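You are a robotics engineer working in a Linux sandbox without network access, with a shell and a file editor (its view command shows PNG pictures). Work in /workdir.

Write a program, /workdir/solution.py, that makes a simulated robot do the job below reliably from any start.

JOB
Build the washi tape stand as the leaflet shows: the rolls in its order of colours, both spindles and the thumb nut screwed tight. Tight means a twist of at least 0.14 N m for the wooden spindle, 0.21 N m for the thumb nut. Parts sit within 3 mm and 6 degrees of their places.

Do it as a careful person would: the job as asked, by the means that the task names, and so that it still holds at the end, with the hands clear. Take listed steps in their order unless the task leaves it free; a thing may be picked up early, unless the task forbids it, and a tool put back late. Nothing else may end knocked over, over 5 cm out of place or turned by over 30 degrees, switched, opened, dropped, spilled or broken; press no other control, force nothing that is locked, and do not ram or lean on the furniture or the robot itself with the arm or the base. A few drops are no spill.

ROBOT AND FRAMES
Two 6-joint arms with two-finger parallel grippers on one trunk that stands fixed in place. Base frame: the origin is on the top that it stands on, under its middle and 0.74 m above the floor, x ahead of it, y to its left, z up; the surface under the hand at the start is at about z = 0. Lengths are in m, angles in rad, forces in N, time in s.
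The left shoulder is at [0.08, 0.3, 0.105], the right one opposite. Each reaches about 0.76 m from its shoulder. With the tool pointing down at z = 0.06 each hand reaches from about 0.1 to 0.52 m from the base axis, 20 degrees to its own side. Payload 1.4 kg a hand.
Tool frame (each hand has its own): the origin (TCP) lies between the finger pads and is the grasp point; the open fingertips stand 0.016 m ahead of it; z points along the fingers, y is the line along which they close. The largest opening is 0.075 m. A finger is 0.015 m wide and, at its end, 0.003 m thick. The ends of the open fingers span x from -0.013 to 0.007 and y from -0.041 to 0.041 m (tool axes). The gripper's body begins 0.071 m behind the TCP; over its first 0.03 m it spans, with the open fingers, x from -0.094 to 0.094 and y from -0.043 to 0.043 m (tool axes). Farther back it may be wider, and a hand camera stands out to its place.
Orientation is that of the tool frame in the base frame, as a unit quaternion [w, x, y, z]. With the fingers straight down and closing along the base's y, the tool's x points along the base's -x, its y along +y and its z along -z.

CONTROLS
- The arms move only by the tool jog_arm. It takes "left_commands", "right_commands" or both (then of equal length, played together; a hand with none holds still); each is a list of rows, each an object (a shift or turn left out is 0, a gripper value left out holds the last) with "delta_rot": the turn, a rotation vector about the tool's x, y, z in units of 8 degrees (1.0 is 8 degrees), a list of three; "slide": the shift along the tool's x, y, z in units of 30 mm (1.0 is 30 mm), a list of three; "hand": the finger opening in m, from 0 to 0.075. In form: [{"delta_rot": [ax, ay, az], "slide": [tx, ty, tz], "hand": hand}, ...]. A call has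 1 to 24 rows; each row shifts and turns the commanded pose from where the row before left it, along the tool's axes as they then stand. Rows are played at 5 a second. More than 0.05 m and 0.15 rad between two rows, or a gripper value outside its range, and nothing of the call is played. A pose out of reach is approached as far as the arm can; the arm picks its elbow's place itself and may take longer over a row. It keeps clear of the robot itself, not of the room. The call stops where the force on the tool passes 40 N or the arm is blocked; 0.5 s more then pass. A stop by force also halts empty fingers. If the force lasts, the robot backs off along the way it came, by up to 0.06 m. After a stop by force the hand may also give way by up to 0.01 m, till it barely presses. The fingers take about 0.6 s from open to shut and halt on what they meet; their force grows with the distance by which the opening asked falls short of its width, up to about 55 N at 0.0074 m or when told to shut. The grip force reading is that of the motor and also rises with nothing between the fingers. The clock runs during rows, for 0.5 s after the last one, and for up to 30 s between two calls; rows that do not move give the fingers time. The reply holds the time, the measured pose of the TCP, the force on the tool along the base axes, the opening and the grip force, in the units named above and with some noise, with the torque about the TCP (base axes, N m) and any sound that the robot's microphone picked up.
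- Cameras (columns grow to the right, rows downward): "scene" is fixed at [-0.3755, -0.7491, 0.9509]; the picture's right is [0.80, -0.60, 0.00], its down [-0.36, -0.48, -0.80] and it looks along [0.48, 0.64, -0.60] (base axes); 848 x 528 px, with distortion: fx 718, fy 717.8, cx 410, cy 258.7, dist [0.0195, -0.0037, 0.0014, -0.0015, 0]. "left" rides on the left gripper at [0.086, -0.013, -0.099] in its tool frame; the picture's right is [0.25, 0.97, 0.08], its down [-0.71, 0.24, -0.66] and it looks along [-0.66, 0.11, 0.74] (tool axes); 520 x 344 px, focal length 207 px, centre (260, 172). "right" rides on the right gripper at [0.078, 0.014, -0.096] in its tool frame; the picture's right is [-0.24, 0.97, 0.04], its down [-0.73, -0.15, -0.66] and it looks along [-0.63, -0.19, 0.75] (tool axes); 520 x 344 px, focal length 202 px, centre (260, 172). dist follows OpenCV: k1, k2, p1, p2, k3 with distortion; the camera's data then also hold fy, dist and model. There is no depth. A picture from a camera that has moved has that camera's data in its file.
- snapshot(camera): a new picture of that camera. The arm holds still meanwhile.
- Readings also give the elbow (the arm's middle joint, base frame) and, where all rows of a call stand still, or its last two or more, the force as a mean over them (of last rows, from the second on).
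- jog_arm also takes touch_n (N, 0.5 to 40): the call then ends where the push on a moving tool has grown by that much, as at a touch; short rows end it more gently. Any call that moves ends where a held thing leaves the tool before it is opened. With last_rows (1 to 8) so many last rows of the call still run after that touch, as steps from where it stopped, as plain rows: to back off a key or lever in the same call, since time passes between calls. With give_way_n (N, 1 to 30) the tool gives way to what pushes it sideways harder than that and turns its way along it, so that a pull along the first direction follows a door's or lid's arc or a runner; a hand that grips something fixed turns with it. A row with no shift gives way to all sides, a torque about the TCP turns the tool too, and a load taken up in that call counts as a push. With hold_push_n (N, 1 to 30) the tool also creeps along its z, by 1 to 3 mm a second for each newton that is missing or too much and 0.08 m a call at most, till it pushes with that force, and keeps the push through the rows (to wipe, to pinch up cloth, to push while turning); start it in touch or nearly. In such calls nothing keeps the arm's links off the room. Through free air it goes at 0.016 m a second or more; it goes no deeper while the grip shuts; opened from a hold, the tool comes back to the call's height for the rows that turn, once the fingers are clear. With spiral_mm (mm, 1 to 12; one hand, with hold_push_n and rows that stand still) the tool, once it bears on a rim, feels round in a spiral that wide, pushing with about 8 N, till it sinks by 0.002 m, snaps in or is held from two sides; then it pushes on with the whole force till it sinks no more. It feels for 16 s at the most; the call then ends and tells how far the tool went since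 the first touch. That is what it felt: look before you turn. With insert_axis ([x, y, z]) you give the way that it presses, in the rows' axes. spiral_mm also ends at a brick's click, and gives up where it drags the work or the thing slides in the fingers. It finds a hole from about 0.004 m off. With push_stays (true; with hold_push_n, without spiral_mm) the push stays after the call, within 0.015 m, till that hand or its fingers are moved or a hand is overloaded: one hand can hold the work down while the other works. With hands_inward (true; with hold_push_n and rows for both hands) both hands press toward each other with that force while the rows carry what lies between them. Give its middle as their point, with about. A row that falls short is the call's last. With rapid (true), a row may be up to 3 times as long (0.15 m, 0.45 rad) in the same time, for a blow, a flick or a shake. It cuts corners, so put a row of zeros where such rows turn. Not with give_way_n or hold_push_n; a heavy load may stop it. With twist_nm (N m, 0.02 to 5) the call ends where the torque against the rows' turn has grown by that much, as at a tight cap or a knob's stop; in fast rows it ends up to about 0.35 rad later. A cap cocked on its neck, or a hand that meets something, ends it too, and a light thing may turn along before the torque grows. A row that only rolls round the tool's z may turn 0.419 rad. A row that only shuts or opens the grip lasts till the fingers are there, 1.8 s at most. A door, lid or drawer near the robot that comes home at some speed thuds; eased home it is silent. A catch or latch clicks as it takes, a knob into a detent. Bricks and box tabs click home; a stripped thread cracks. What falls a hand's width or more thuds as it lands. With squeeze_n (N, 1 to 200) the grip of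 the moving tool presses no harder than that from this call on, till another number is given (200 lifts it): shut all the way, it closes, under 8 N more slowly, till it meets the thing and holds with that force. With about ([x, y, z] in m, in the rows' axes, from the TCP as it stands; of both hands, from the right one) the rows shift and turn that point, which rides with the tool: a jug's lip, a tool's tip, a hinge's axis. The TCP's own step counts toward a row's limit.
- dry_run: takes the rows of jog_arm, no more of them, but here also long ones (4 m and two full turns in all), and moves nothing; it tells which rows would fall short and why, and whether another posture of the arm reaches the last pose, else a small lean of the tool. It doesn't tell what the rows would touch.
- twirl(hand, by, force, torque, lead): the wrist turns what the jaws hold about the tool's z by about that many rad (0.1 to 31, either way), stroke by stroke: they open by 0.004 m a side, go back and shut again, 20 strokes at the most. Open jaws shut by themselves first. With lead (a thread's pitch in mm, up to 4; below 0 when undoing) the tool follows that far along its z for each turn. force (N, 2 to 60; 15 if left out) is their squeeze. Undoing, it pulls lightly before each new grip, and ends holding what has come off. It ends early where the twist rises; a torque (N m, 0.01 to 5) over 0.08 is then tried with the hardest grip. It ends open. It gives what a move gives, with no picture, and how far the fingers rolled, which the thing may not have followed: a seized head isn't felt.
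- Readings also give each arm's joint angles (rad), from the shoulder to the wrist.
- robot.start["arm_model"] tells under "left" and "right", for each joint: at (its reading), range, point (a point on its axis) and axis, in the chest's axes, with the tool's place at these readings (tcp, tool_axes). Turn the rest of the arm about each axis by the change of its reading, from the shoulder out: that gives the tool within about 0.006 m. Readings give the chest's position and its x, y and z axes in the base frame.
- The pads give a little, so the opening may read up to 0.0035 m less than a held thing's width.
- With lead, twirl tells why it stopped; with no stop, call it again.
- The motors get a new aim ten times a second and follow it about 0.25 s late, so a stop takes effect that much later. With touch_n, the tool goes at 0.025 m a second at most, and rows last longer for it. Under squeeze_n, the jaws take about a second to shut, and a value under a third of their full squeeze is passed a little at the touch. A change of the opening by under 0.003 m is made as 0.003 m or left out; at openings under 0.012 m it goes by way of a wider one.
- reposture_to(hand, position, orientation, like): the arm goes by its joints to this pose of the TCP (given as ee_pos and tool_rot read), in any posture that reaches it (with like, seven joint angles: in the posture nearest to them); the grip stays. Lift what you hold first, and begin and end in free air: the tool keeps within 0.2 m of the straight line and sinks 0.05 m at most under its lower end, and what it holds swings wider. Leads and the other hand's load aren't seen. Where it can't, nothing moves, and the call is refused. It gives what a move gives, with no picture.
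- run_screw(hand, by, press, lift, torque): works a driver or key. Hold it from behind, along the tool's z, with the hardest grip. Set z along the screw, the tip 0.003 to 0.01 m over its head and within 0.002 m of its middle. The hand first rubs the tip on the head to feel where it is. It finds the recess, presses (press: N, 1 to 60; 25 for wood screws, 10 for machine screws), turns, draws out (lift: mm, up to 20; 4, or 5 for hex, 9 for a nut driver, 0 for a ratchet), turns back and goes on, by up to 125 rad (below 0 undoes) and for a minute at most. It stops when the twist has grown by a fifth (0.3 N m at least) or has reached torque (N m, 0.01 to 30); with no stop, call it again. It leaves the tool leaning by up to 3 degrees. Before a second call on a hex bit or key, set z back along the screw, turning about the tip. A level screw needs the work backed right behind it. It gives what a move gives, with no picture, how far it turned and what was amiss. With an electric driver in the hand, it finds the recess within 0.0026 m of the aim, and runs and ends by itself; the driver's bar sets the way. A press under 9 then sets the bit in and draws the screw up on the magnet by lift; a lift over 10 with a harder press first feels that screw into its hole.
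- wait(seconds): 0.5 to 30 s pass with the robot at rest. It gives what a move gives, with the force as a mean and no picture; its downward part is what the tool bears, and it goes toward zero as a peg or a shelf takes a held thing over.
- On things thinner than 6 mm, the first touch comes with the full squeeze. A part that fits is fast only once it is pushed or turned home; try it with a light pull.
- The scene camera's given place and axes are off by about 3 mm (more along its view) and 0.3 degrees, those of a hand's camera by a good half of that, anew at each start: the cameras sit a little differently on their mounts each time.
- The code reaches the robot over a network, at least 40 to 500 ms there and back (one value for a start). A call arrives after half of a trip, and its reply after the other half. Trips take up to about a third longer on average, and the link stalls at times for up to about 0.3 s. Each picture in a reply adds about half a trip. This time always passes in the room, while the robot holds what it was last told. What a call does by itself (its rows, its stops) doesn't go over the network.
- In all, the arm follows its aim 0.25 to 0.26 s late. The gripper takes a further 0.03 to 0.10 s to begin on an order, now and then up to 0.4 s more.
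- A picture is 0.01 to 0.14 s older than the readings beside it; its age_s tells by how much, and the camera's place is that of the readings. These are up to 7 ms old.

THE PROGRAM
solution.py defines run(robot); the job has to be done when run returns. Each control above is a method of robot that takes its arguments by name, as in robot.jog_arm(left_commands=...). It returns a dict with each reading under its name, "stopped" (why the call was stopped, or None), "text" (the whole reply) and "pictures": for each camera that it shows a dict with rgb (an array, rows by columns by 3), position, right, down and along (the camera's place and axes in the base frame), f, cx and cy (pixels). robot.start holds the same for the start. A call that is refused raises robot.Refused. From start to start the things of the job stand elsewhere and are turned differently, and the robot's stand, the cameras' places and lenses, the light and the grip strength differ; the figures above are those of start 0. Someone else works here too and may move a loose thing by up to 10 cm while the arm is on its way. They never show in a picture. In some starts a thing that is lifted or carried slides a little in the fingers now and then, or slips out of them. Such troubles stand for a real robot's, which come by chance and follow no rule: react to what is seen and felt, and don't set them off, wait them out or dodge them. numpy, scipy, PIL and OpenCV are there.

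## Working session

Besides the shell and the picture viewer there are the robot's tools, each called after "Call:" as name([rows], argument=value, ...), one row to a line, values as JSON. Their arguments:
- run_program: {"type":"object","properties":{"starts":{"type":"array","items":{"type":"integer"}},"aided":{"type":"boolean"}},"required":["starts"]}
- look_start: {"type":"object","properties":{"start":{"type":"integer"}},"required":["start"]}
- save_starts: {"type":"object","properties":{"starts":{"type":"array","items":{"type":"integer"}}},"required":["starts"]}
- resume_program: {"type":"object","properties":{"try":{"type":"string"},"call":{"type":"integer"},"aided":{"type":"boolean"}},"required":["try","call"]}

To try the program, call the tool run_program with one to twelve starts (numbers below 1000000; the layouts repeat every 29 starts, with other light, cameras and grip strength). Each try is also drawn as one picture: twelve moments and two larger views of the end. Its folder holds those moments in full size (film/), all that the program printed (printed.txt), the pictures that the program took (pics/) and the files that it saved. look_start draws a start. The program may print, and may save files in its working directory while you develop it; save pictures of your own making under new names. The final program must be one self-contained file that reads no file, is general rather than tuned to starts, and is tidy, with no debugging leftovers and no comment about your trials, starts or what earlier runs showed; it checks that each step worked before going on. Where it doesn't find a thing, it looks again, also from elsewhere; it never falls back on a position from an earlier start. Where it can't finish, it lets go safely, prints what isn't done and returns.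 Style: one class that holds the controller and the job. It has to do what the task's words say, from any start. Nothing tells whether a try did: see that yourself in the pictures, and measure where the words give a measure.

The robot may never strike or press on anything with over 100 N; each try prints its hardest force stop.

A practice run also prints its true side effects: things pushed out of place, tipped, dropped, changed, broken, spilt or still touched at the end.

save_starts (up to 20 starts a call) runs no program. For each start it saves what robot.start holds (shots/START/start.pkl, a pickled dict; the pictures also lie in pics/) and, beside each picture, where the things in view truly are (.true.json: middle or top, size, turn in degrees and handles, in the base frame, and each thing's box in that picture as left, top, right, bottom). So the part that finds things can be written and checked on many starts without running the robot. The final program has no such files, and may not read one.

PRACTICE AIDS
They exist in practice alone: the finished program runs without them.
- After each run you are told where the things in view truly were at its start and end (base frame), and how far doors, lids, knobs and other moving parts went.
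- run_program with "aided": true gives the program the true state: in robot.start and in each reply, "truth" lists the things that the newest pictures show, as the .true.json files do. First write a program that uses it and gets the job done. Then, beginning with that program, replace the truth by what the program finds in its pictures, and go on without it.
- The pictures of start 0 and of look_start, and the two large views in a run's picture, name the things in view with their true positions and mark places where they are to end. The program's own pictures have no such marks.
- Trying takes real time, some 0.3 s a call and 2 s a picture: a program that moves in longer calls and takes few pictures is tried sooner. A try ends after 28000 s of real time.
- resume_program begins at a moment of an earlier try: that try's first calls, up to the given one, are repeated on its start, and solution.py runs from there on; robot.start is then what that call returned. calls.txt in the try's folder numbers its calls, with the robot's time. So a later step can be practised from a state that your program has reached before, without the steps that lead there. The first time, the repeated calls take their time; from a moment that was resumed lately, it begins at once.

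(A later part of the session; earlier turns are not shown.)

```bash
cd /workdir && cat src/g_carry.py src/h_mount.py
```

```text
    # ---------------------------------------------------------------- fetching parts

    def _free_poses(self, part):
        """Some poses on bare table where a part could be put down to be taken again."""
        points = TABLE[45:115:4, ::4].reshape(-1, 3)
        edge = cv2.distanceTransform(np.uint8(self.bare), cv2.DIST_L2, 5)[45:115:4, ::4].ravel() * CELL
        reach = np.max([length((points - arm.origin)[:, :2]) for arm in self.arms.values()], 0)
        merit = np.minimum(np.minimum(self._room(points, part), edge), 0.08) - 0.15 * np.maximum(reach - 0.4, 0)
        spots = []
        for k in np.argsort(-merit)[:200]:
            if len(spots) < 10 and all(length(points[k] - spot) > 0.05 for spot in spots):
                spots.append(points[k])
        ways = [(np.eye(3), part.shape.middle[2])]
        if part.kind == "bar" or part.R[2, 2] < 0.7:
            ways += [self._ways_to_rest(part, direction)[-1] for direction in np.arange(0.5, 6.28, np.pi / 3)]
        for spot in spots:
            for R, height in ways:
                p = spot + height * UP - R @ part.shape.middle
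                shadow = (p + part.shape.edges[::7, 0] @ R.T) * [1, 1, 0]
                if self._is_bare(shadow + 0.012 * unit(shadow - spot)).all() and self._room(shadow, part).min() > 0.015:
                    yield p, R

    def _plan(self, part):
        """Choose the arm and the grasp for a part, and where to put it down if no one grasp can take it to its seat."""
        shifts = (0, 0.025, -0.025, 0.05, -0.05) if part.kind == "bar" else (0,)
        arms, holds = list(self.arms.values()), self._holds(part, shifts)
        off_centre = 20 * np.repeat(np.abs(shifts), len(TILTS))
        grasps = [self._reaches(arm, part, holds, part.p, part.R, (0, 0.035)) for arm in arms]
        here = np.array([reach.cost.min(1) for reach in grasps])
        there = np.where(off_centre, np.inf, [self._seat_reaches(arm, part, holds).cost.min(1) for arm in arms])
        stops, onward = [None], [there]
        if self.setbacks or (here + there).min() > there.min() + 2:
            stops += self._free_poses(part)
            via = np.array([[self._reaches(arm, part, holds, *stop, (0, 0.035)).cost.min(1) for arm in arms]
                            for stop in stops[1:]]).reshape(-1, *there.shape) + off_centre
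            for _ in range(2):
                onward = [there, *(via + 1.2 + (via + np.min(onward, 0)).min((1, 2), keepdims=True))]
        total = np.array([reach.cost for reach in grasps]) + np.min(onward, 0)[..., None]
        for best in np.argsort(total, None)[:min(np.isfinite(total).sum(), 150)]:
            a, hold, turn = np.unravel_index(best, total.shape)
            stop = stops[np.array(onward)[:, a, hold].argmin()]
            self.say('plan', part.name, arms[a].name, 'cost', total[a, hold, turn], here.min(), there.min(), 'tilt', np.degrees(TILTS[hold % len(TILTS)]), shifts[hold // len(TILTS)], 'via', stop and (stop[0], stop[1][2, 2])) #D
            if self._admits(arms[a], grasps[a].p[hold, turn], grasps[a].R[hold, turn]):
                return Record(arm=arms[a], p=grasps[a].p[hold, turn], R=grasps[a].R[hold, turn], stop=stop)
        raise RuntimeError(f"no grasp takes the {part.name} to its place")

    def _pick(self, arm, part, p, R):
        """Take a part from the table with the tool at a pose."""
        offset, axes = (p - part.p) @ part.R, part.R.T @ R
        self._make_way_for(arm)
        self._travel(arm, self._joints_for(arm, p + 0.04 * UP, R), GRIPS[part.kind].width + 0.014)
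        for rise in (0.012, 0.002):
            self.covariance[part.slot, part.slot] += self._resting_doubt(part.kind, part.R, 0.002, 0.03)
            if self._is_gone(part, self._look(arm, part)):
                raise RuntimeError(f"the {part.name} is not where it was")
            self._glide(arm, part.p + part.R @ offset + rise * UP, part.R @ axes)
        self._settle(arm, part.p + part.R @ offset, (0.0007, 0.0005, 0.0007))
        self._seize(arm, part)
        arm.held = part
        self._hand_over(part, arm)
        self._add_doubt(part, [0.0005, 0.005, 0.0005, 0.05, 0.01, 0.05])
        self._centre_in_jaws(part)
        self.say('seized', arm.gap * 1e3, part.p * 1e3, arm.force) #D
        self._rise(arm, 0.035)

    def _check_hold(self, arm, least=0.002):
        """Make sure that the jaws still have their part, and see how it sits in them."""
        part = arm.held
        if not self._feels(arm, part):
            raise RuntimeError(f"the {part.name} has slipped out")
        for slide in (least, 0.006, 0.012):
            self._add_doubt(part, [slide, 0.0002, slide, 0.002, 25 * slide, 0.002])
            scores = self._look(arm, part)
            if scores.get(part.name, 1) >= MATCH:
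                break
        return scores

    def _set_down(self, arm, p, R):
        """Put the held part on the table at a pose."""
        part = arm.held
        reach = self._reaches(arm, part, None, p, R, (0.002, 0.025))
        if np.isinf(reach.cost.min()):
            raise RuntimeError(f"the {part.name} cannot be put down there")
        like = reach.R[0, reach.cost.argmin()]
        self._travel(arm, self._joints_for(arm, *self._tool_for(arm, p + 0.025 * UP, R, like)))
        self._check_hold(arm)
        self._glide(arm, *self._tool_for(arm, p + 0.005 * UP, R, like))
        self._glide(arm, *self._tool_for(arm, p - 0.002 * UP, R, like), free=False)
        self._let_go(arm)
        self.say('set down', part.p * 1e3, part.R[:, 2], arm.force) #D
        self._rest(part, np.r_[part.p[:2], p[2]], R, 0.002, 0.03)
        self._rise(arm, 0.04)

    def _put_aside(self, arm):
        """Leave the held part at a free place, letting go of it as low as the hand can get."""
        part = arm.held
        for height in (0, 0.004, 0.01, 0.02):
            for p, R in self._free_poses(part):
                if np.isfinite(self._reaches(arm, part, None, p + height * UP, R, (0.002, 0.025)).cost.min()):
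                    self._set_down(arm, p + height * UP, R)
                    return

    def _fetch(self, part):
        """Get a part into a hand that can take it to its seat, and give that arm."""
        for _ in range(4):
            plan = self._plan(part)
            self._pick(plan.arm, part, plan.p, plan.R)
            if plan.stop is None:
                return plan.arm
            self._set_down(plan.arm, *plan.stop)
            self._find_missing(part)
        raise RuntimeError(f"the {part.name} gets no nearer to its place")

    # ---------------------------------------------------------------- mounting parts

    def _over(self, part, height):
        """The pose on the axis of a part's seat at a height."""
        return self.base.p + self.base.R @ [part.seat.x, 0, height], self.base.R

    def _height(self, part):
        return self._frame(part)[0][2]

    def _off_axis(self, part):
        return length(self._frame(part)[0] - self._over(part, self._height(part))[0])

    def _seat_reaches(self, arm, part, holds, top=None):
        """Like _reaches, for a part on its seat's axis. With a thread, `stroke` tells how far it can then be turned."""
        def down_to(height):
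            return self._reaches(arm, part, holds, *self._over(part, height), (0, (top or part.seat.entry + 0.008) - height))

        if part.kind == "roll":
            # A roll slides the last bit by itself; a longer one only where the hand has no room farther down.
            reach = down_to(max(part.seat.z, 0.03))
            reach.cost = np.minimum(reach.cost, down_to(max(part.seat.z, 0.048)).cost + 4)
            return reach
        reach = down_to(part.seat.z)
        if part.seat.twist:
            ahead = np.array([np.roll(reach.cost, k, 1) for k in range(17)])
            steps = np.cumprod(np.isfinite(ahead), 0).sum(0) - 1
            reach.stroke = steps * TURN_STEP
            cost = 0.3 * reach.cost + 24 / np.maximum(steps, 1) + 12 * (1 + reach.R[..., 2, 2])
            reach.cost = np.where(steps > 3, cost, np.inf)
        return reach

    def _line_up(self, arm, like, offset):
        """Bring the held part just above the top of what it goes onto. Tells whether the base was there."""
        part = arm.held
        entry, play = part.seat.entry, part.seat.play
        self._make_way_for(arm)
        self._travel(arm, self._joints_for(arm, *self._tool_for(arm, *self._over(part, entry + 0.014), like)))
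        self._add_doubt(self.base, [0.001, 0.001, 0, 0, 0, 0.01])
        if self._is_gone(self.base, self._check_hold(arm), MATCH):
            return False
        p, R = self._over(part, entry + 0.004)
        self._glide(arm, *self._tool_for(arm, p + offset, R, like))
        self._check_hold(arm, 0.0005)
        for _ in range(7):
            point = self._frame(part)[0]
            if not self._nudge(arm, point, self._over(part, entry + 0.003)[0] + offset - point, (play, 0.001, play)):
                break
        self.say('lined up', _, self.where(part)) #D
        return True

    def _push(self, arm, depth, radii=(), turn=0.0):
        """Aim the held part, upright, some way below where it is; on the way rub it round in circles, or turn it."""
        point = self._frame(arm.held)[0]
        p, R = self._tool_for(arm, point, self.base.R, self._tool(arm)[1])
        radii = np.r_[np.repeat(radii, 7), 0]
        shifts = radii[:, None] * about("z", 0.9 * np.arange(len(radii)))[..., 0] - depth * UP
        turns = about("z", np.linspace(0, turn, len(radii) + 1)[1:])
        self._trace(arm, point + turns @ (p - point) + shifts, turns @ R, free=False)
        sunk = point[2] - self._height(arm.held)
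        self.say('push', depth * 1e3, len(radii), turn, 'sunk', sunk * 1e3, self.where(arm.held), arm.force, arm.twist) #D
        return sunk

    def _slide_on(self, arm):
        """Lower the lined-up part onto its seat, working it past whatever it catches on. Tells whether it got there."""
        part = arm.held
        self._nudge(arm, self._frame(part)[0], -0.008 * UP, free=False)
        self.say('first', self.where(part), arm.force) #D
        rubs = 0
        caught = self._height(part) > part.seat.entry - 0.0025
        while self._height(part) > part.seat.clear:
            if caught:
                rubs += 1
                if rubs > (2 if self._height(part) > part.seat.entry - 0.004 else 5):
                    return False
                self._push(arm, 0.0025, (0.0015, 0.0025, 0.0035) if rubs % 2 else (0.003, 0.004, 0.005))
            caught = self._push(arm, 0.006) < 0.003
        heights = np.arange(part.seat.z - 0.001, max(self._height(part), part.seat.z), 0.002)
        p, R = self._tool_for(arm, self._frame(part)[0] * [1, 1, 0], self.base.R, self._tool(arm)[1])
        room = self._clearance(arm, self._joints_for(arm, p + np.outer(heights, UP), R), arm.gap, spare=[part])[1]
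        lowest = heights[np.argmax(room >= min(0.001, room[-1]))] if part.kind == "roll" else heights[0]
        self._glide(arm, p + lowest * UP, R, free=False, pace=0.008)
        self.say('down', lowest * 1e3, self.where(part), arm.force) #D
        for _ in range(3):
            if self._height(part) > lowest + 0.004:
                self._push(arm, 0.006, (0.002,))
        self._check_hold(arm)
        p, R = self._frame(part)
        highest = p[2] + BAR_HALF[0] * abs(R[2, 0]) * (part.kind == "bar")
        self.say('checked', self.where(part), highest * 1e3) #D
        return highest < lowest + 0.007 and self._off_axis(part) < 0.005

    def _start_thread(self, arm, stroke):
        """Turn the lined-up part onto its thread. Tells whether it then holds against a light pull."""
        self._nudge(arm, self._frame(arm.held)[0], -0.007 * UP, free=False)
        self.say('first', self.where(arm.held), arm.force) #D
        self._push(arm, 0.003, (0.0015, 0.0025, 0.0035))
        self._push(arm, 0.004, (0.002, 0.002, 0), -stroke)
        return self._push(arm, -0.007) > -0.0035

    def _leave_on_seat(self, arm):
        part = arm.held
        self._let_go(arm)
        self._seat(part, part.seat.z + THREAD_LENGTH * bool(part.seat.twist))

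    def _lift_off(self, arm):
        """Lift the held part clear of its seat by light pulls, or leave it there if it does not come."""
        while arm.held and self._height(arm.held) < arm.held.seat.entry + 0.005:
            if self._push(arm, -0.007) > -0.003 and self._push(arm, -0.007, (0.0015,)) > -0.003:
                self._leave_on_seat(arm)

    def _put_on(self, part):
        """Fetch a part and leave it on its seat, or on the first turn of its thread."""
        arm = self._fetch(part)
        for attempt in range(10):
            reach = self._seat_reaches(arm, part, None, part.seat.entry)
            if np.isinf(reach.cost.min()):
                raise RuntimeError(f"the {part.name} sits badly in the jaws")
            best = 0, reach.cost.argmin()
            offset = 0.0007 * np.sqrt(max(attempt - 1, 0)) * about("z", 2.4 * attempt)[:, 0]
            if not self._line_up(arm, reach.R[best], offset):
                self._rise(arm, max(ABOVE_ALL - self._height(part), 0.005))
                self._find_again(self.base)
            elif self._start_thread(arm, reach.stroke[best]) if part.seat.twist else self._slide_on(arm):
                self._leave_on_seat(arm)
            else:
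                self._lift_off(arm)
            if not arm.held:
                return
        raise RuntimeError(f"the {part.name} does not go on")

    def _plan_strokes(self, part):
        """Choose the arm, the grasp and the angle of the strokes with which a part is screwed down."""
        holds = self._holds(part)
        reaches = [(arm, self._seat_reaches(arm, part, holds, part.seat.z + THREAD_LENGTH)) for arm in self.arms.values()]
        arm, reach = min(reaches, key=lambda pair: pair[1].cost.min() + 2 * (pair[0] is not self.busy))
        if np.isinf(reach.cost.min()):
            raise RuntimeError(f"no hand can turn the {part.name}")
        best = np.unravel_index(reach.cost.argmin(), reach.cost.shape)
        self.say('screw', arm.name, np.degrees(TILTS[best[0]]), np.degrees(reach.stroke[best])) #D
        return Record(arm=arm, part=part, hold=holds[0][best[0]], R=reach.R[best], angle=reach.stroke[best])

    def _wound(self, stroke):
        """How far through a stroke the hand is."""
        turn = heading(stroke.R[:, 1]) - heading(self._tool(stroke.arm)[1][:, 1])
        return stroke.angle / 2 + wrap(turn - stroke.angle / 2)

    def _stroke_pose(self, stroke, angle):
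        R = about("z", -angle) @ stroke.R
        return self._frame(stroke.part)[0] - R @ stroke.hold, R

    def _wind(self, stroke, end, step=0.27, sink=0.0, **options):
        """Swing the hand round a part's axis up to an angle of its stroke."""
        start = self._wound(stroke)
        p, R = self._stroke_pose(stroke, np.linspace(start, end, int(abs(end - start) / step) + 2)[1:])
        self._trace(stroke.arm, p - sink * UP, R, rapid=step > 0.14, free=not sink, **options)

    def _tighten(self, stroke):
        """Lean on a snug part with the hardest grip. Tells whether it bears well over the twist that counts as tight.

        The twist is read with the joints' friction and some noise in it, hence the margins.
        """
        arm, needed, twists = stroke.arm, stroke.part.seat.twist, []
        self._wind(stroke, stroke.angle / 2 - 0.3)
        self._seize(arm, stroke.part, 200)
        for angle in stroke.angle / 2 + np.linspace(-0.25, 0.3, 10):
            self._wind(stroke, angle, 0.1, 0.002)
            twists.append(arm.twist)
            if twists[-1] > needed + 0.24 or sum(twists[-3:]) / 3 > needed + 0.15:
                self.say('tightened', np.array(twists)) #D
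                return True
        self.say('not tightened', np.array(twists)) #D
        return False

    def _screw_down(self, part):
        """Turn a started part stroke by stroke until it is tight."""
        stroke = self._plan_strokes(part)
        arm, opening = stroke.arm, GRIPS[part.kind].width + 0.013
        self._make_way_for(arm)
        angle = self._wound(stroke)
        if length(self._tool(arm)[0] - self._stroke_pose(stroke, angle)[0]) > 0.012 or not -0.4 < angle < stroke.angle + 0.4:
            q = self._joints_for(arm, *self._stroke_pose(stroke, stroke.angle / 2))
            self._travel(arm, self._raised(arm, q, 0.03), opening)
            self._look(arm, part)
            self._glide(arm, *self._stroke_pose(stroke, stroke.angle / 2))
        for _ in range(int(2 * np.pi * (THREAD_LENGTH / THREAD_PITCH + 5) / stroke.angle)):
            self._wind(stroke, 0)
            self._add_doubt(part, [0, 0, 0.0004, 0, 0, 0])
            self._look(arm, part)
            self._settle(arm, self._stroke_pose(stroke, self._wound(stroke))[0], (0.003, 0.002, 0.003))
            nearly_down = part.p[2] < part.seat.z + 0.002
            self._seize(arm, part, 28)
            try:
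                self._wind(stroke, stroke.angle, 0.13 if nearly_down else 0.27, 0.001, twist_nm=0.18)
                snug = arm.twist > 0.17
            except RuntimeError as e: #D
                self.say('stop', str(e)[26:120]) #D
                snug = True #D
            except RuntimeError:
                snug = True
            part.p[2] = max(part.p[2] - THREAD_PITCH * self._wound(stroke) / (2 * np.pi), part.seat.z)
            self.say('stroke', _, self._wound(stroke), 'z', part.p[2] * 1e3, 'twist', arm.twist, arm.force, self.true(part)) #D
            self._grip(arm, opening)
            if snug:
                tight = self._tighten(stroke)
                self._grip(arm, opening)
                self._add_doubt(self.base, [0.002, 0.002, 0, 0, 0, 0.03])
                if tight and part.p[2] < part.seat.z + 0.003:
                    return
        raise RuntimeError(f"the {part.name} does not get tight")

    # ---------------------------------------------------------------- the job

    def _mount(self, part):
        """Do one step of the leaflet, from whatever state the part is in."""
        self._find_missing(part)
        if part.carrier is not self.base:
            self._put_on(part)
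        if part.seat.twist:
            self._screw_down(part)
        arm = self.busy
        self._withdraw(arm)
        if self._is_gone(part, self._look(arm, part)) and part.misses:
            raise RuntimeError(f"the {part.name} is not on its seat")
        self.say('MOUNTED', part.name, part.p * 1e3, self.true(part), self.true(self.base)) #D

    def _recover(self, part):
        """After a setback, get the hands empty and clear, and mark the part to be looked for again."""
        arm = part.carrier if self._is_arm(part.carrier) else self.busy
        if arm.held and self._feels(arm, part):
            self._make_way_for(arm)
            if self.base.p is not None and self._off_axis(part) < 0.02:
                self._lift_off(arm)
        if arm.held and self._feels(arm, part):
            self._put_aside(arm)
        part.misses = 2
        if arm.held:
            self._let_go(arm)
        else:
            self._grip(arm, max(min(arm.gap, FULL_OPENING), GRIPS[part.kind].width + 0.013))
        self._withdraw(arm)

    def _do_step(self, part):
        """Mount a part, and try anew after each of the first few setbacks."""
        self.setbacks, self.false_alarms = 0, set()
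        self.checkpoint(part.name) #D
        while True:
            try:
                if self.setbacks:
                    self._recover(part)
                return self._mount(part)
            except (RuntimeError, ValueError, self.robot.Refused):
                self.setback() #D
                self.setbacks += 1
                if self.setbacks > 7:
                    raise

    def _stand_down(self):
        """Leave both hands empty and clear of the work."""
        for arm in self.arms.values():
            for _ in range(3):
                with suppress(RuntimeError, ValueError, self.robot.Refused):
                    if arm.held or (self.to_do and arm is self.busy):
                        self._recover(self.to_do[0])
                    self._park(arm)
                    break

    def build(self):
        """Do the whole job, and say what is left undone if it cannot be finished."""
        try:
            self._survey()
            while self.to_do:
                self._do_step(self.to_do[0])
                del self.to_do[0]
            print("The stand is built.")
        except Exception as trouble:
            self.setback() #D
            print(f"Gave up: {trouble}. Not mounted, or not tight: {', '.join(part.name for part in self.to_do)}.")
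        self._stand_down()


def run(robot):
    StandBuilder(robot).build()
```

```bash
cd /workdir && export OMP_NUM_THREADS=1 OPENBLAS_NUM_THREADS=1 && python3 build.py && cp final.py solution.py && cat full.py && cat dev.py && cat lu.py && cat o.sh
```

```text
unused own in _relative_motion
unused margin in _travel
unused self in _tool_for
import sys,glob; sys.path.insert(0,'/workdir')
from dev import *
def main(r): StandBuilder(r).build()
def run(robot): harness(robot,main)
"""Development harness: logging proxy, checkpoints."""
import sys,pickle,time,os,traceback
sys.path.insert(0,'/workdir')
from core import *
import core
np.set_printoptions(precision=2,suppress=True,linewidth=220)
def packed(r): return dict(r,pictures={c:dict(p,rgb=cv2.imencode('.png',p['rgb'])[1]) for c,p in r.get('pictures',{}).items()})
class Proxy:
    dry=False
    def __init__(s,robot):
        s._r=robot;s.start=dict(robot.start);s.Refused=robot.Refused
        s.log=[('start',{},packed(s.start))];s.last=s.start;s.truth=s.start.get('truth');s.base=0
    def __getattr__(s,name):
        def f(**k):
            r=getattr(s._r,name)(**k);s.log.append((name,k,packed(r)))
            if 'time' in r: s.last=r
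            if r.get('truth'): s.truth=r['truth']
            extra=[x for x in r.get('text','').split('\n') if x and not x.startswith(('left','right','chest','time'))]
            if name!='snapshot' and any(w in ' '.join(extra) for w in('hear','sound','thud','crack','click','stop','short')): print('TEXT',s.n,extra)
            return r
        return f
    @property
    def n(s): return s.base+len(s.log)-1
def fmt(x):
    if isinstance(x,(float,np.floating)): return '%.2f'%x
    if isinstance(x,np.ndarray): return '['+' '.join(('%.1f' if np.abs(x).max()>1.001 else '%.2f')%v for v in x.ravel())+']'
    if isinstance(x,(tuple,list)): return '('+' '.join(fmt(v) for v in x)+')'
    return str(x)
def say(b,*a): print('#%d %.0fs'%(b.robot.n,b.robot.last['time']),*[fmt(x) for x in a],flush=True)
STATES=[]
def said(b,v,arm):
    h=arm.held;sc=v.scores;v.seen={k:bool(x>=MATCH) for k,x in sc.items()}
    STATES.append((b.robot.n,v.p,v.R,v.gap,{p.name:b._frame(p) for p in b._known_parts()},dict(v.seen),sc))
    b.say(' look',sum(x==True for x in v.seen.values()),'base',sc.get('base'),[(n[:6],sc[n]) for n,x in v.seen.items() if x==False],*(('held',sc.get(h.name),h.p*1e3,h.R[:2,2]*57.3) if h else ()))
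def where(b,part,seat=None):
    p,R=b._frame(part);l=(p-b.base.p)@b.base.R
    l[0]-=np.round(l[0]/STUD_OFFSET)*STUD_OFFSET
    return l*1e3,R[:2,2]*57.3
def true(b,part):
    p,R=b._frame(part);key=part.name.split()[0] if part.kind=='roll' else ''
    L=[t for t in b.robot.truth or [] if key in t['name'] and part.kind in t['name']]
    if not L: return ''
    t=min(L,key=lambda t:length(p[:2]-t['centre'][:2]));return 'T',np.r_[t['centre'][:2],t['foot_top_z'][0]]*1e3,int(t['yaw']),t['tilt']
def checkpoint(b,tag):
    r=b.robot;b.robot=None
    pickle.dump((r.n,b),open(f'ck_{r.n}.pkl','wb'));b.robot=r
    b.say('== STEP',tag)
def setback(b):
    e=sys.exc_info()[1];b.say('SETBACK',repr(e)[:150])
    if type(e) is not RuntimeError: traceback.print_exc(file=sys.stdout)
for f in (say,said,where,true,checkpoint,setback): setattr(StandBuilder,f.__name__,f)
def restore(robot,path):
    n,b=pickle.load(open(path,'rb'));b.robot=robot;robot.base=n
    for part in b.parts: part.shape=SHAPES[part.kind]
    return b
def harness(robot,main):
    so=sys.stdout;sys.stdout=open('out.txt','w',buffering=1)
    r=Proxy(robot)
    try: main(r)
    except Exception:
        traceback.print_exc(file=sys.stdout);print(traceback.format_exc()[-400:],file=so)
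    import resource;print('MEM',resource.getrusage(0).ru_maxrss//1024,'CPU',int(time.process_time()))
    pickle.dump(r.log,open('log.pkl','wb'));pickle.dump((r.base,STATES),open('states.pkl','wb'))
    sys.stdout=so
"""per attempt: believed and true offset from the seat in radial/tangential/up terms"""
import pickle,glob,re,sys,numpy as np
for d in sorted(sum((glob.glob('runs/'+x+'*') for x in sys.argv[1].split()),[])):
    try: log=pickle.load(open(d+'/log.pkl','rb'));base=pickle.load(open(d+'/states.pkl','rb'))[0]
    except Exception: continue
    B=[];cur=None
    for _,_,r in log:
        cur=([t for t in r.get('truth') or [] if 'stand base' in t['name']]+[cur])[0];B.append(cur)
    o=[]
    for l in open(d+'/out.txt'):
        m=re.match(r'#\d+ \S+ == STEP (\w+) (\w+)',l)
        if m: key=m[2] if m[2]!='roll' else m[1]+' dotty';nm=m[1][:3]
        m=re.match(r'#(\d+) \S+ (lined up|first|push)([^(]*)\(\[([^]]*)\]',l)
        if not m or not re.search(sys.argv[2],key): continue
        n=int(m[1])-base;w=np.array(m[4].split(),float);k=n
        while log[k][0]!='jog_arm': k-=1
        side=1 if 'left_commands' in log[k][1] else -1
        b=B[n];a=np.radians(b['yaw']);ax=np.array([[np.cos(a),np.sin(a)],[-np.sin(a),np.cos(a)]]);c=np.array(b['centre'][:2])
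        T=[t for t in log[n][2].get('truth') or [] if key in t['name']]
        if m[2]=='lined up': o.append('\n%s %s #%d'%(d[-3:],nm,n+base))
        if not T: continue
        e=np.array(log[k][2][('left' if side>0 else 'right')+'_ee_pos']);t=min(T,key=lambda t:np.linalg.norm(e-t['centre']))
        loc=ax@(t['centre'][:2]-c);loc[0]-=round(loc[0]/.048)*.048
        u=e[:2]-[.06,.3*side];u/=np.linalg.norm(u);M=np.array([u,[-u[1],u[0]]])@ax.T
        tz=(t['foot_top_z'][0]-b['foot_top_z'][0])*1e3
        if m[2]=='push' and float(m[3].split()[0])<0: o.append(' pull%.0f'%-float(m[3].split()[-1]));continue
        o.append(' %s b(%.1f %.1f %.0f)t(%.0f %.0f %.0f)'%(m[2][0].upper(),*M@w[:2],w[2],*M@loc*1e3,tz))
    print(''.join(o),end='')
#!/bin/bash
# compact print of out.txt
for d in runs/$1*; do echo "== $d"; sed -E 's/ +/ /g; s/\[ /[/g; s/ \]/]/g; s/np\.[a-z0-9]+//g; s/ roll//g' $d/out.txt | grep -E "${2:-.}" | tail -n ${3:-200} | cut -c1-${4:-200}; done
```

Call:
run_program(starts=[175,180,181])

```text
start 175: the program ran to its end; ended at 1209 s after 778 calls; force stops 0; side effects: none; picture: runs/024_start175/film.png
truly, at the start (base frame, m): iron stand base middle [0.32, 0.066, 0.048], turned 91.0 degrees; brass tube middle [0.149, 0.073, 0.029], turned -87.0 degrees; red dotty washi roll middle [0.393, 0.026, 0.005], turned -64.0 degrees; orange dotty washi roll middle [0.398, -0.173, 0.005], turned 62.0 degrees; yellow dotty washi roll middle [0.171, 0.335, 0.005], turned 148.0 degrees; green dotty washi roll middle [0.15, 0.28, 0.005], turned -25.0 degrees; teal dotty washi roll middle [0.22, 0.143, 0.005], turned -8.0 degrees; blue dotty washi roll middle [0.282, 0.216, 0.005], turned 152.0 degrees; purple dotty washi roll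 middle [0.324, -0.055, 0.005], turned 96.0 degrees; pink dotty washi roll middle [0.406, 0.128, 0.005], turned 32.0 degrees; keeper bar middle [0.342, 0.43, 0.002], turned 99.0 degrees; wooden spindle middle [0.238, -0.003, 0.011], turned -93.0 degrees; wooden spindle middle [0.155, -0.001, 0.011], turned 58.0 degrees; thumb nut middle [0.133, -0.067, 0.004], turned 150.0 degrees; brass press cap middle [0.337, -0.23, 0.004], turned 107.0 degrees; starry backing board middle [0.398, -0.412, 0.013], turned -73.0 degrees
truly, at the end (base frame, m): iron stand base middle [0.321, 0.067, 0.048], turned 89.0 degrees; brass tube middle [0.321, 0.067, 0.047], turned -109.0 degrees; red dotty washi roll middle [0.32, 0.018, 0.023], turned -133.0 degrees; orange dotty washi roll middle [0.32, 0.018, 0.038], turned 123.0 degrees; yellow dotty washi roll middle [0.32, 0.019, 0.053], turned 36.0 degrees; green dotty washi roll middle [0.319, 0.019, 0.068], turned 147.0 degrees; teal dotty washi roll middle [0.321, 0.115, 0.023], turned 124.0 degrees; blue dotty washi roll middle [0.322, 0.115, 0.038], turned 76.0 degrees; purple dotty washi roll middle [0.322, 0.114, 0.053], turned -101.0 degrees; pink dotty washi roll middle [0.321, 0.115, 0.068], turned 15.0 degrees; keeper bar middle [0.321, 0.067, 0.085], turned 90.0 degrees; wooden spindle middle [0.321, 0.115, 0.052], turned 119.0 degrees; wooden spindle middle [0.32, 0.019, 0.052], turned 108.0 degrees; thumb nut middle [0.321, 0.067, 0.097], turned -20.0 degrees; thick spacer frame middle [0.206, -0.609, 0.016], turned -90.0 degrees; plaque back middle [0.275, -0.404, 0.025], turned -90.0 degrees
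The stand is built.

start 180: the program ran to its end; ended at 134 s after 66 calls; force stops 0; side effects: washi spindle1 is still touched; picture: runs/024_start180/film.png
truly, at the start (base frame, m): iron stand base middle [0.236, 0.112, 0.048], turned -91.0 degrees; brass tube middle [0.187, -0.014, 0.03], turned -79.0 degrees; red dotty washi roll middle [0.164, 0.362, 0.005], turned -72.0 degrees; orange dotty washi roll middle [0.219, -0.184, 0.005], turned -80.0 degrees; yellow dotty washi roll middle [0.244, -0.087, 0.005], turned -172.0 degrees; green dotty washi roll middle [0.245, 0.266, 0.005], turned -98.0 degrees; teal dotty washi roll middle [0.145, 0.238, 0.005], turned -108.0 degrees; blue dotty washi roll middle [0.31, -0.042, 0.005], turned 39.0 degrees; purple dotty washi roll middle [0.012, -0.122, 0.005], turned 144.0 degrees; pink dotty washi roll middle [0.309, 0.038, 0.005], turned -112.0 degrees; keeper bar middle [0.319, 0.3, 0.003], turned 100.0 degrees; wooden spindle middle [0.145, 0.033, 0.012], turned -82.0 degrees; wooden spindle middle [0.376, -0.104, 0.012], turned -146.0 degrees; thumb nut middle [0.013, 0.132, 0.005], turned 14.0 degrees; brass press cap middle [0.376, -0.262, 0.004], turned 52.0 degrees; brass press cap middle [0.329, -0.194, 0.004], turned 122.0 degrees
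truly, at the end (base frame, m): iron stand base middle [0.236, 0.112, 0.048], turned -91.0 degrees; brass tube middle [0.187, -0.014, 0.03], turned -79.0 degrees; red dotty washi roll middle [0.164, 0.362, 0.005], turned -72.0 degrees; orange dotty washi roll middle [0.219, -0.184, 0.005], turned -80.0 degrees; yellow dotty washi roll middle [0.244, -0.087, 0.005], turned -172.0 degrees; green dotty washi roll middle [0.245, 0.266, 0.005], turned -98.0 degrees; teal dotty washi roll middle [0.145, 0.238, 0.005], turned -108.0 degrees; blue dotty washi roll middle [0.31, -0.042, 0.005], turned 39.0 degrees; purple dotty washi roll middle [0.012, -0.122, 0.005], turned 144.0 degrees; pink dotty washi roll middle [0.309, 0.038, 0.005], turned -112.0 degrees; keeper bar middle [0.319, 0.3, 0.003], turned 100.0 degrees; wooden spindle middle [0.145, 0.033, 0.012], turned -82.0 degrees; wooden spindle middle [0.19, -0.072, 0.102], turned -170.0 degrees; thumb nut middle [0.013, 0.132, 0.005], turned 14.0 degrees; red heart charm middle [0.145, -0.205, 0.002], turned -144.0 degrees; yellow star charm middle [0.198, -0.259, 0.002], turned -57.0 degrees
Gave up: the right arm would meet the robot's body. Not mounted, or not tight: left spindle, right spindle, brass tube, red roll, teal roll, orange roll, blue roll, yellow roll, purple roll, green roll, pink roll, keeper bar, thumb nut.

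start 181: the program ran to its end; ended at 909 s after 641 calls; force stops 0; side effects: none; picture: runs/024_start181/film.png
truly, at the start (base frame, m): iron stand base middle [0.305, 0.164, 0.042], turned 18.0 degrees; brass tube middle [0.329, 0.023, 0.023], turned -75.0 degrees; red dotty washi roll middle [0.478, 0.035, -0.002], turned -79.0 degrees; orange dotty washi roll middle [0.281, 0.08, -0.002], turned 114.0 degrees; yellow dotty washi roll middle [0.132, 0.217, -0.002], turned 94.0 degrees; green dotty washi roll middle [0.367, 0.057, -0.002], turned -163.0 degrees; teal dotty washi roll middle [0.122, -0.002, -0.002], turned -18.0 degrees; blue dotty washi roll middle [0.467, 0.189, -0.002], turned 21.0 degrees; purple dotty washi roll middle [0.161, -0.089, -0.002], turned -73.0 degrees; pink dotty washi roll middle [0.407, -0.138, -0.002], turned -137.0 degrees; keeper bar middle [0.308, 0.375, -0.004], turned -28.0 degrees; wooden spindle middle [0.21, 0.006, 0.005], turned 92.0 degrees; wooden spindle middle [0.412, -0.071, 0.005], turned 6.0 degrees; thumb nut middle [0.423, 0.067, -0.002], turned 33.0 degrees; brass press cap middle [0.394, -0.308, -0.003], turned 139.0 degrees; brass press cap middle [0.358, -0.257, -0.003], turned 133.0 degrees
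truly, at the end (base frame, m): iron stand base middle [0.305, 0.164, 0.042], turned 18.0 degrees; brass tube middle [0.306, 0.164, 0.041], turned -22.0 degrees; red dotty washi roll middle [0.26, 0.148, 0.016], turned -66.0 degrees; orange dotty washi roll middle [0.26, 0.15, 0.031], turned 64.0 degrees; yellow dotty washi roll middle [0.26, 0.149, 0.046], turned -16.0 degrees; green dotty washi roll middle [0.261, 0.149, 0.061], turned -158.0 degrees; teal dotty washi roll middle [0.35, 0.179, 0.016], turned 14.0 degrees; blue dotty washi roll middle [0.351, 0.179, 0.031], turned 115.0 degrees; purple dotty washi roll middle [0.351, 0.179, 0.046], turned -17.0 degrees; pink dotty washi roll middle [0.351, 0.178, 0.061], turned -101.0 degrees; keeper bar middle [0.306, 0.164, 0.078], turned 18.0 degrees; wooden spindle middle [0.26, 0.149, 0.045], turned 66.0 degrees; thumb nut middle [0.305, 0.164, 0.09], turned -171.0 degrees; thick spacer frame middle [0.244, -0.619, 0.01], turned -92.0 degrees; clear pane middle [0.333, -0.621, 0.006], turned -92.0 degrees; teal front frame middle [0.423, -0.624, 0.007], turned -92.0 degrees
The stand is built.
```

View /workdir/runs/024_start180/film.png

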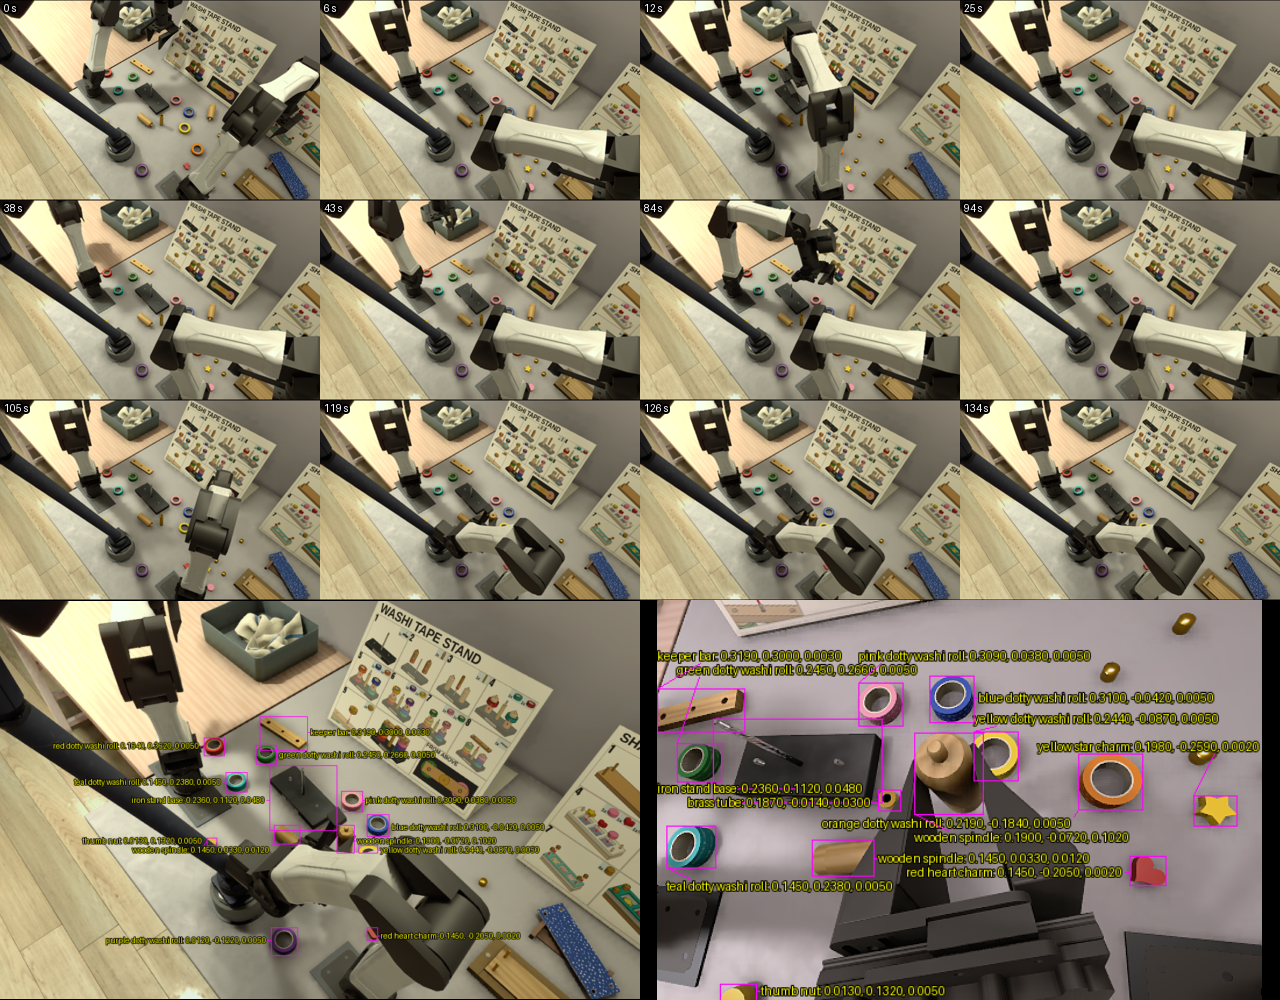

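```bash
cd /workdir && tail -n 32 runs/024_start180/calls.txt | cut -c1-260; ls runs/024_start180
```

```text
35 97.3 s snapshot
36 98.6 s jog_arm
37 98.7 s snapshot
38 99.8 s jog_arm
39 100.7 s jog_arm
40 101.8 s jog_arm
41 102.7 s jog_arm
42 103.6 s jog_arm
43 105.4 s jog_arm
44 106.7 s jog_arm
45 112.8 s jog_arm
46 113.7 s jog_arm
47 114.7 s jog_arm
48 115.6 s jog_arm
49 116.7 s jog_arm
50 117.6 s jog_arm
51 118.8 s jog_arm
52 119.7 s jog_arm
53 120.8 s jog_arm
54 121.6 s jog_arm
55 122.7 s jog_arm
56 123.6 s jog_arm
57 124.7 s jog_arm
58 125.6 s jog_arm
59 126.6 s jog_arm
60 127.5 s jog_arm
61 128.6 s jog_arm
62 129.5 s jog_arm
63 130.6 s jog_arm
64 131.5 s jog_arm
65 132.5 s jog_arm
66 133.4 s jog_arm
calls.txt
film
film.png
pics
printed.txt
solution.py
```

```bash
cd /workdir && cp full.py solution.py && python3 lu.py '023' 'spindle|nut' | cut -c1-220
```

```text
145 lef #84 L b(-0.0 0.1 31)t(-0 1 29) F b(2.3 1.1 28)t(2 1 26) P b(4.0 1.3 29)t(4 2 27) P b(3.4 1.0 29)t(3 1 27) pull10
145 lef #96 L b(-0.1 0.3 29)t(-0 1 27) F b(0.8 0.0 26)t(-1 -0 24) P b(0.2 0.4 26)t(0 0 24) P b(-1.5 -0.4 25)t(1 -1 24) pull1
145 rig #236 L b(0.5 0.3 31)t(1 -0 31) F b(1.8 0.5 26)t(3 -0 27) P b(2.8 1.0 27)t(3 0 27) P b(1.3 1.0 27)t(3 -2 27) pull6
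145 rig #252 L b(-0.1 -0.2 30)t(0 -2 32) F b(0.7 0.3 25)t(1 -2 27) P b(4.3 0.6 26)t(4 -2 26) P b(6.0 1.2 26)t(8 -0 27) pull10
145 rig #268 L b(0.2 0.1 30)t(1 -2 32) F b(-0.6 0.3 24)t(1 -2 28) P b(2.8 1.1 24)t(3 -1 26) P b(3.2 1.3 24)t(4 -1 27) pull9
145 rig #284 L b(0.1 1.2 30)t(-0 -3 33) F b(1.0 1.1 25)t(0 -2 29) P b(2.0 0.6 23)t(1 -3 27) P b(1.4 1.7 22)t(4 2 27) pull7 pull7
145 rig #297 L b(-1.3 -1.1 29)t(-1 -4 32) F b(0.8 -0.9 24)t(1 -4 27) P b(4.1 0.7 24)t(4 -2 26) P b(7.5 0.4 24)t(8 0 27) pull10
145 rig #312 L b(1.5 0.2 30)t(2 -1 32) F b(2.2 0.9 24)t(3 -1 27) P b(7.0 2.3 24)t(7 1 26) P b(11.1 2.8 24)t(12 1 26) pull8 pull8
145 rig #329 L b(-1.1 1.3 30)t(0 1 31) F b(0.4 1.8 28)t(1 1 30) P b(-0.5 -0.0 22)t(-1 -1 24) P b(0.2 3.7 22)t(-1 -1 23) pull-0
145 thu #727 L b(0.1 0.3 105)t(1 1 104) F b(-0.8 0.5 100)t(0 0 99) P b(-0.6 0.8 100)t(0 0 98) P b(-0.7 1.1 100)t(0 0 98) pull-0
147 lef #68 L b(-0.6 -0.2 27)t(-0 -1 26) F b(0.0 -0.1 26)t(0 -1 26) P b(0.7 0.9 25)t(0 -1 24) P b(-1.5 1.1 24)t(-0 -0 24) pull0
147 rig #195 L b(0.0 0.0 30)t(2 -0 29) F b(0.1 0.7 25)t(-1 -0 24) P b(0.1 0.1 25)t(0 0 24) P b(-0.9 0.0 25)t(-1 -0 24) pull0
147 thu #786 L b(0.2 0.7 105)t(1 1 105) F b(1.2 0.9 101)t(1 1 101) P b(4.8 1.8 102)t(5 0 102) P b(9.4 1.3 98)t(11 -1 97) pull7 pull7
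147 thu #798 L b(-0.4 0.2 104)t(0 1 103) F b(-0.3 -0.7 99)t(0 0 98) P b(0.2 -0.2 99)t(1 1 98) P b(-0.3 2.0 99)t(0 0 98) pull0
148 lef #112 L b(-0.3 -0.5 29)t(-2 -3 29) F b(2.0 -0.4 25)t(1 -4 26) P b(2.8 -1.2 26)t(2 -6 26) P b(-6.6 -3.7 27)t(-6 -1 26) pull6 pull6
148 lef #123 L b(0.5 0.2 31)t(-2 -4 31) F b(1.9 -0.0 25)t(-0 -3 26) P b(3.6 -0.8 26)t(1 -6 26) P b(-5.0 -5.4 26)t(-4 -4 26) pull7
148 lef #133 L b(0.8 -0.7 30)t(-0 -6 31) F b(0.6 -0.8 25)t(-0 -6 26) P b(3.6 -0.2 25)t(2 -7 26) P b(-3.3 -4.1 25)t(-1 -1 26) pull7 pull6
148 lef #146 L b(0.4 1.2 31)t(-1 -4 31) F b(-0.7 1.4 25)t(-1 -4 26) P b(0.6 4.6 23)t(0 -1 24) P b(-4.0 -5.6 22)t(0 -1 23) pull1
148 rig #261 L b(-0.4 0.3 31)t(0 -0 29) F b(0.8 -0.1 27)t(2 -0 26) P b(0.2 0.4 25)t(0 -0 24) P b(-0.4 2.1 25)t(0 -0 23) pull0
148 thu #654 L b(0.4 0.3 105)t(1 -1 104) F b(-0.7 1.2 99)t(0 0 98) P b(-0.3 0.7 99)t(0 0 98) P b(-0.3 1.5 98)t(0 0 97) pull0
149 lef #73 L b(0.2 0.1 30)t(1 -1 28) F b(2.0 0.4 28)t(3 -0 26) P b(2.8 -1.2 28)t(2 -2 26) P b(-3.7 -0.9 28)t(-3 -1 26) pull5
149 lef #87 L b(-0.2 -0.4 30)t(1 0 28) F b(-0.6 0.3 25)t(1 0 24) P b(0.6 -0.3 25)t(1 0 24) P b(0.5 -0.2 25)t(1 0 23) pull1
153 lef #83 L b(-0.6 -0.2 29)t(-1 -2 29) F b(-1.1 -1.0 27)t(-1 -2 27) P b(-0.4 0.4 24)t(0 -0 24) P b(-0.7 0.2 24)t(0 -0 24) pull1
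153 rig #220 L b(0.2 -0.3 31)t(-0 -2 30) F b(1.5 -0.2 27)t(2 -1 27) P b(1.4 -0.9 27)t(1 -3 27) P b(-1.1 2.7 26)t(-0 0 26) pull6 pull7
153 rig #230 L b(-0.2 -0.2 30)t(-0 -1 29) F b(-0.4 0.3 24)t(-0 0 24) P b(0.1 0.3 25)t(-0 0 24) P b(-0.5 1.4 24)t(-0 0 24) pull1
153 thu #626 L b(-0.1 0.1 105)t(1 -1 105) F b(-1.1 -0.1 99)t(0 0 98) P b(-1.2 0.9 98)t(0 0 99) P b(-1.7 0.3 97)t(0 0 98) pull1
165 lef #80 L b(-0.1 0.3 30)t(0 0 29) F b(1.4 0.1 27)t(2 0 27) P b(-0.0 0.9 25)t(-0 -1 24) P b(0.8 -0.8 24)t(-0 -1 24) pull0
165 rig #209 L b(0.1 -0.3 30)t(1 -0 30) F b(0.0 0.0 26)t(2 0 26) P b(-1.1 1.7 24)t(1 1 24) P b(1.2 0.6 24)t(1 1 24) pull1
165 thu #575 L b(0.4 0.1 104)t(0 0 104) F b(-0.0 0.3 99)t(0 0 98) P b(-0.4 1.3 98)t(0 0 98) P b(-0.6 1.2 98)t(0 0 98) pull0
167 lef #70 L b(0.4 0.0 31)t(0 -2 33) F b(1.6 0.2 30)t(1 -3 33) P b(4.4 0.5 33)t(3 -4 34) P b(4.0 -0.0 31)t(2 -1 33) pull9
167 lef #85 L b(0.3 -0.5 30)t(-2 -4 31) F b(0.9 -0.4 27)t(-1 -4 29) P b(3.5 -0.7 26)t(1 -5 27) P b(5.3 -1.0 24)t(2 -1 27) pull11
167 lef #95 L b(0.6 -0.4 29)t(-1 -4 31) F b(3.1 -1.3 27)t(2 -4 29) P b(7.8 -1.7 26)t(6 -5 27) P b(8.8 -2.6 24)t(7 -3 27) pull8 pull9
167 lef #109 L b(0.5 1.0 31)t(-1 -2 32) F b(3.3 0.9 28)t(1 -2 29) P b(6.8 1.7 26)t(5 -3 27) P b(7.6 -0.5 25)t(5 -1 27) pull7 pull4
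167 lef #125 L b(1.1 -0.4 31)t(-1 -5 34) F b(3.0 -0.7 27)t(1 -5 30) P b(6.6 -0.3 25)t(4 -6 27) P b(9.4 -3.5 24)t(5 -4 28) pull9
167 lef #140 L b(-0.0 0.4 27)t(-2 -3 29) F b(1.7 0.3 24)t(-0 -3 27) P b(4.1 0.8 25)t(2 -3 27) P b(5.6 -1.9 24)t(4 -2 27) pull5 pull7
167 lef #158 L b(-0.4 -0.3 31)t(-2 -3 34) F b(0.8 -0.1 24)t(1 -3 27) P b(4.5 -0.2 25)t(1 -7 27) P b(8.4 -3.6 25)t(4 -4 27) pull9
167 lef #175 L b(2.4 -1.8 30)t(1 -7 32) F b(3.1 -1.5 25)t(3 -7 28) P b(7.5 -2.3 25)t(6 -7 27) P b(10.1 -4.8 24)t(7 -5 27) pull7 pull7
167 lef #192 L b(2.3 1.9 28)t(1 -3 30) F b(3.1 1.7 24)t(1 -2 28) P b(5.4 2.8 24)t(3 -4 27) P b(4.1 0.0 20)t(-0 0 24) pull2
167 rig #410 L b(0.4 0.3 30)t(-0 0 30) F b(0.0 0.1 25)t(1 1 25) P b(0.6 0.6 26)t(-0 0 24) P b(0.3 -2.1 25)t(-0 0 24) pull1
167 thu #959 L b(1.0 0.1 106)t(2 1 103) F b(2.2 0.1 104)t(2 2 102) P b(5.0 0.8 104)t(5 0 102) P b(5.6 -3.6 104)t(7 -4 102) pull8
167 thu #968 L b(-0.0 -0.1 105)t(0 0 104) F b(0.2 0.1 102)t(0 0 101) P b(0.5 1.5 100)t(0 0 99) P b(-0.4 -0.3 99)t(0 0 99) pull1
169 lef #106 L b(-0.5 -0.0 29)t(-1 1 27) F b(0.1 -0.7 26)t(0 0 24) P b(1.3 -1.2 26)t(0 0 24) P b(-1.2 1.0 25)t(0 0 24) pull1
169 rig #245 L b(0.3 -0.2 30)t(1 0 29) F b(-0.7 -0.2 25)t(0 0 24) P b(0.3 0.7 25)t(0 0 24) P b(-0.0 1.8 24)t(0 0 24) pull1
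169 thu #604 L b(-0.2 0.3 105)t(1 -0 106) F b(-0.2 0.9 98)t(1 -0 99) P b(-0.9 2.1 98)t(0 0 99) P b(-0.7 1.2 97)t(0 0 98) pull0
```

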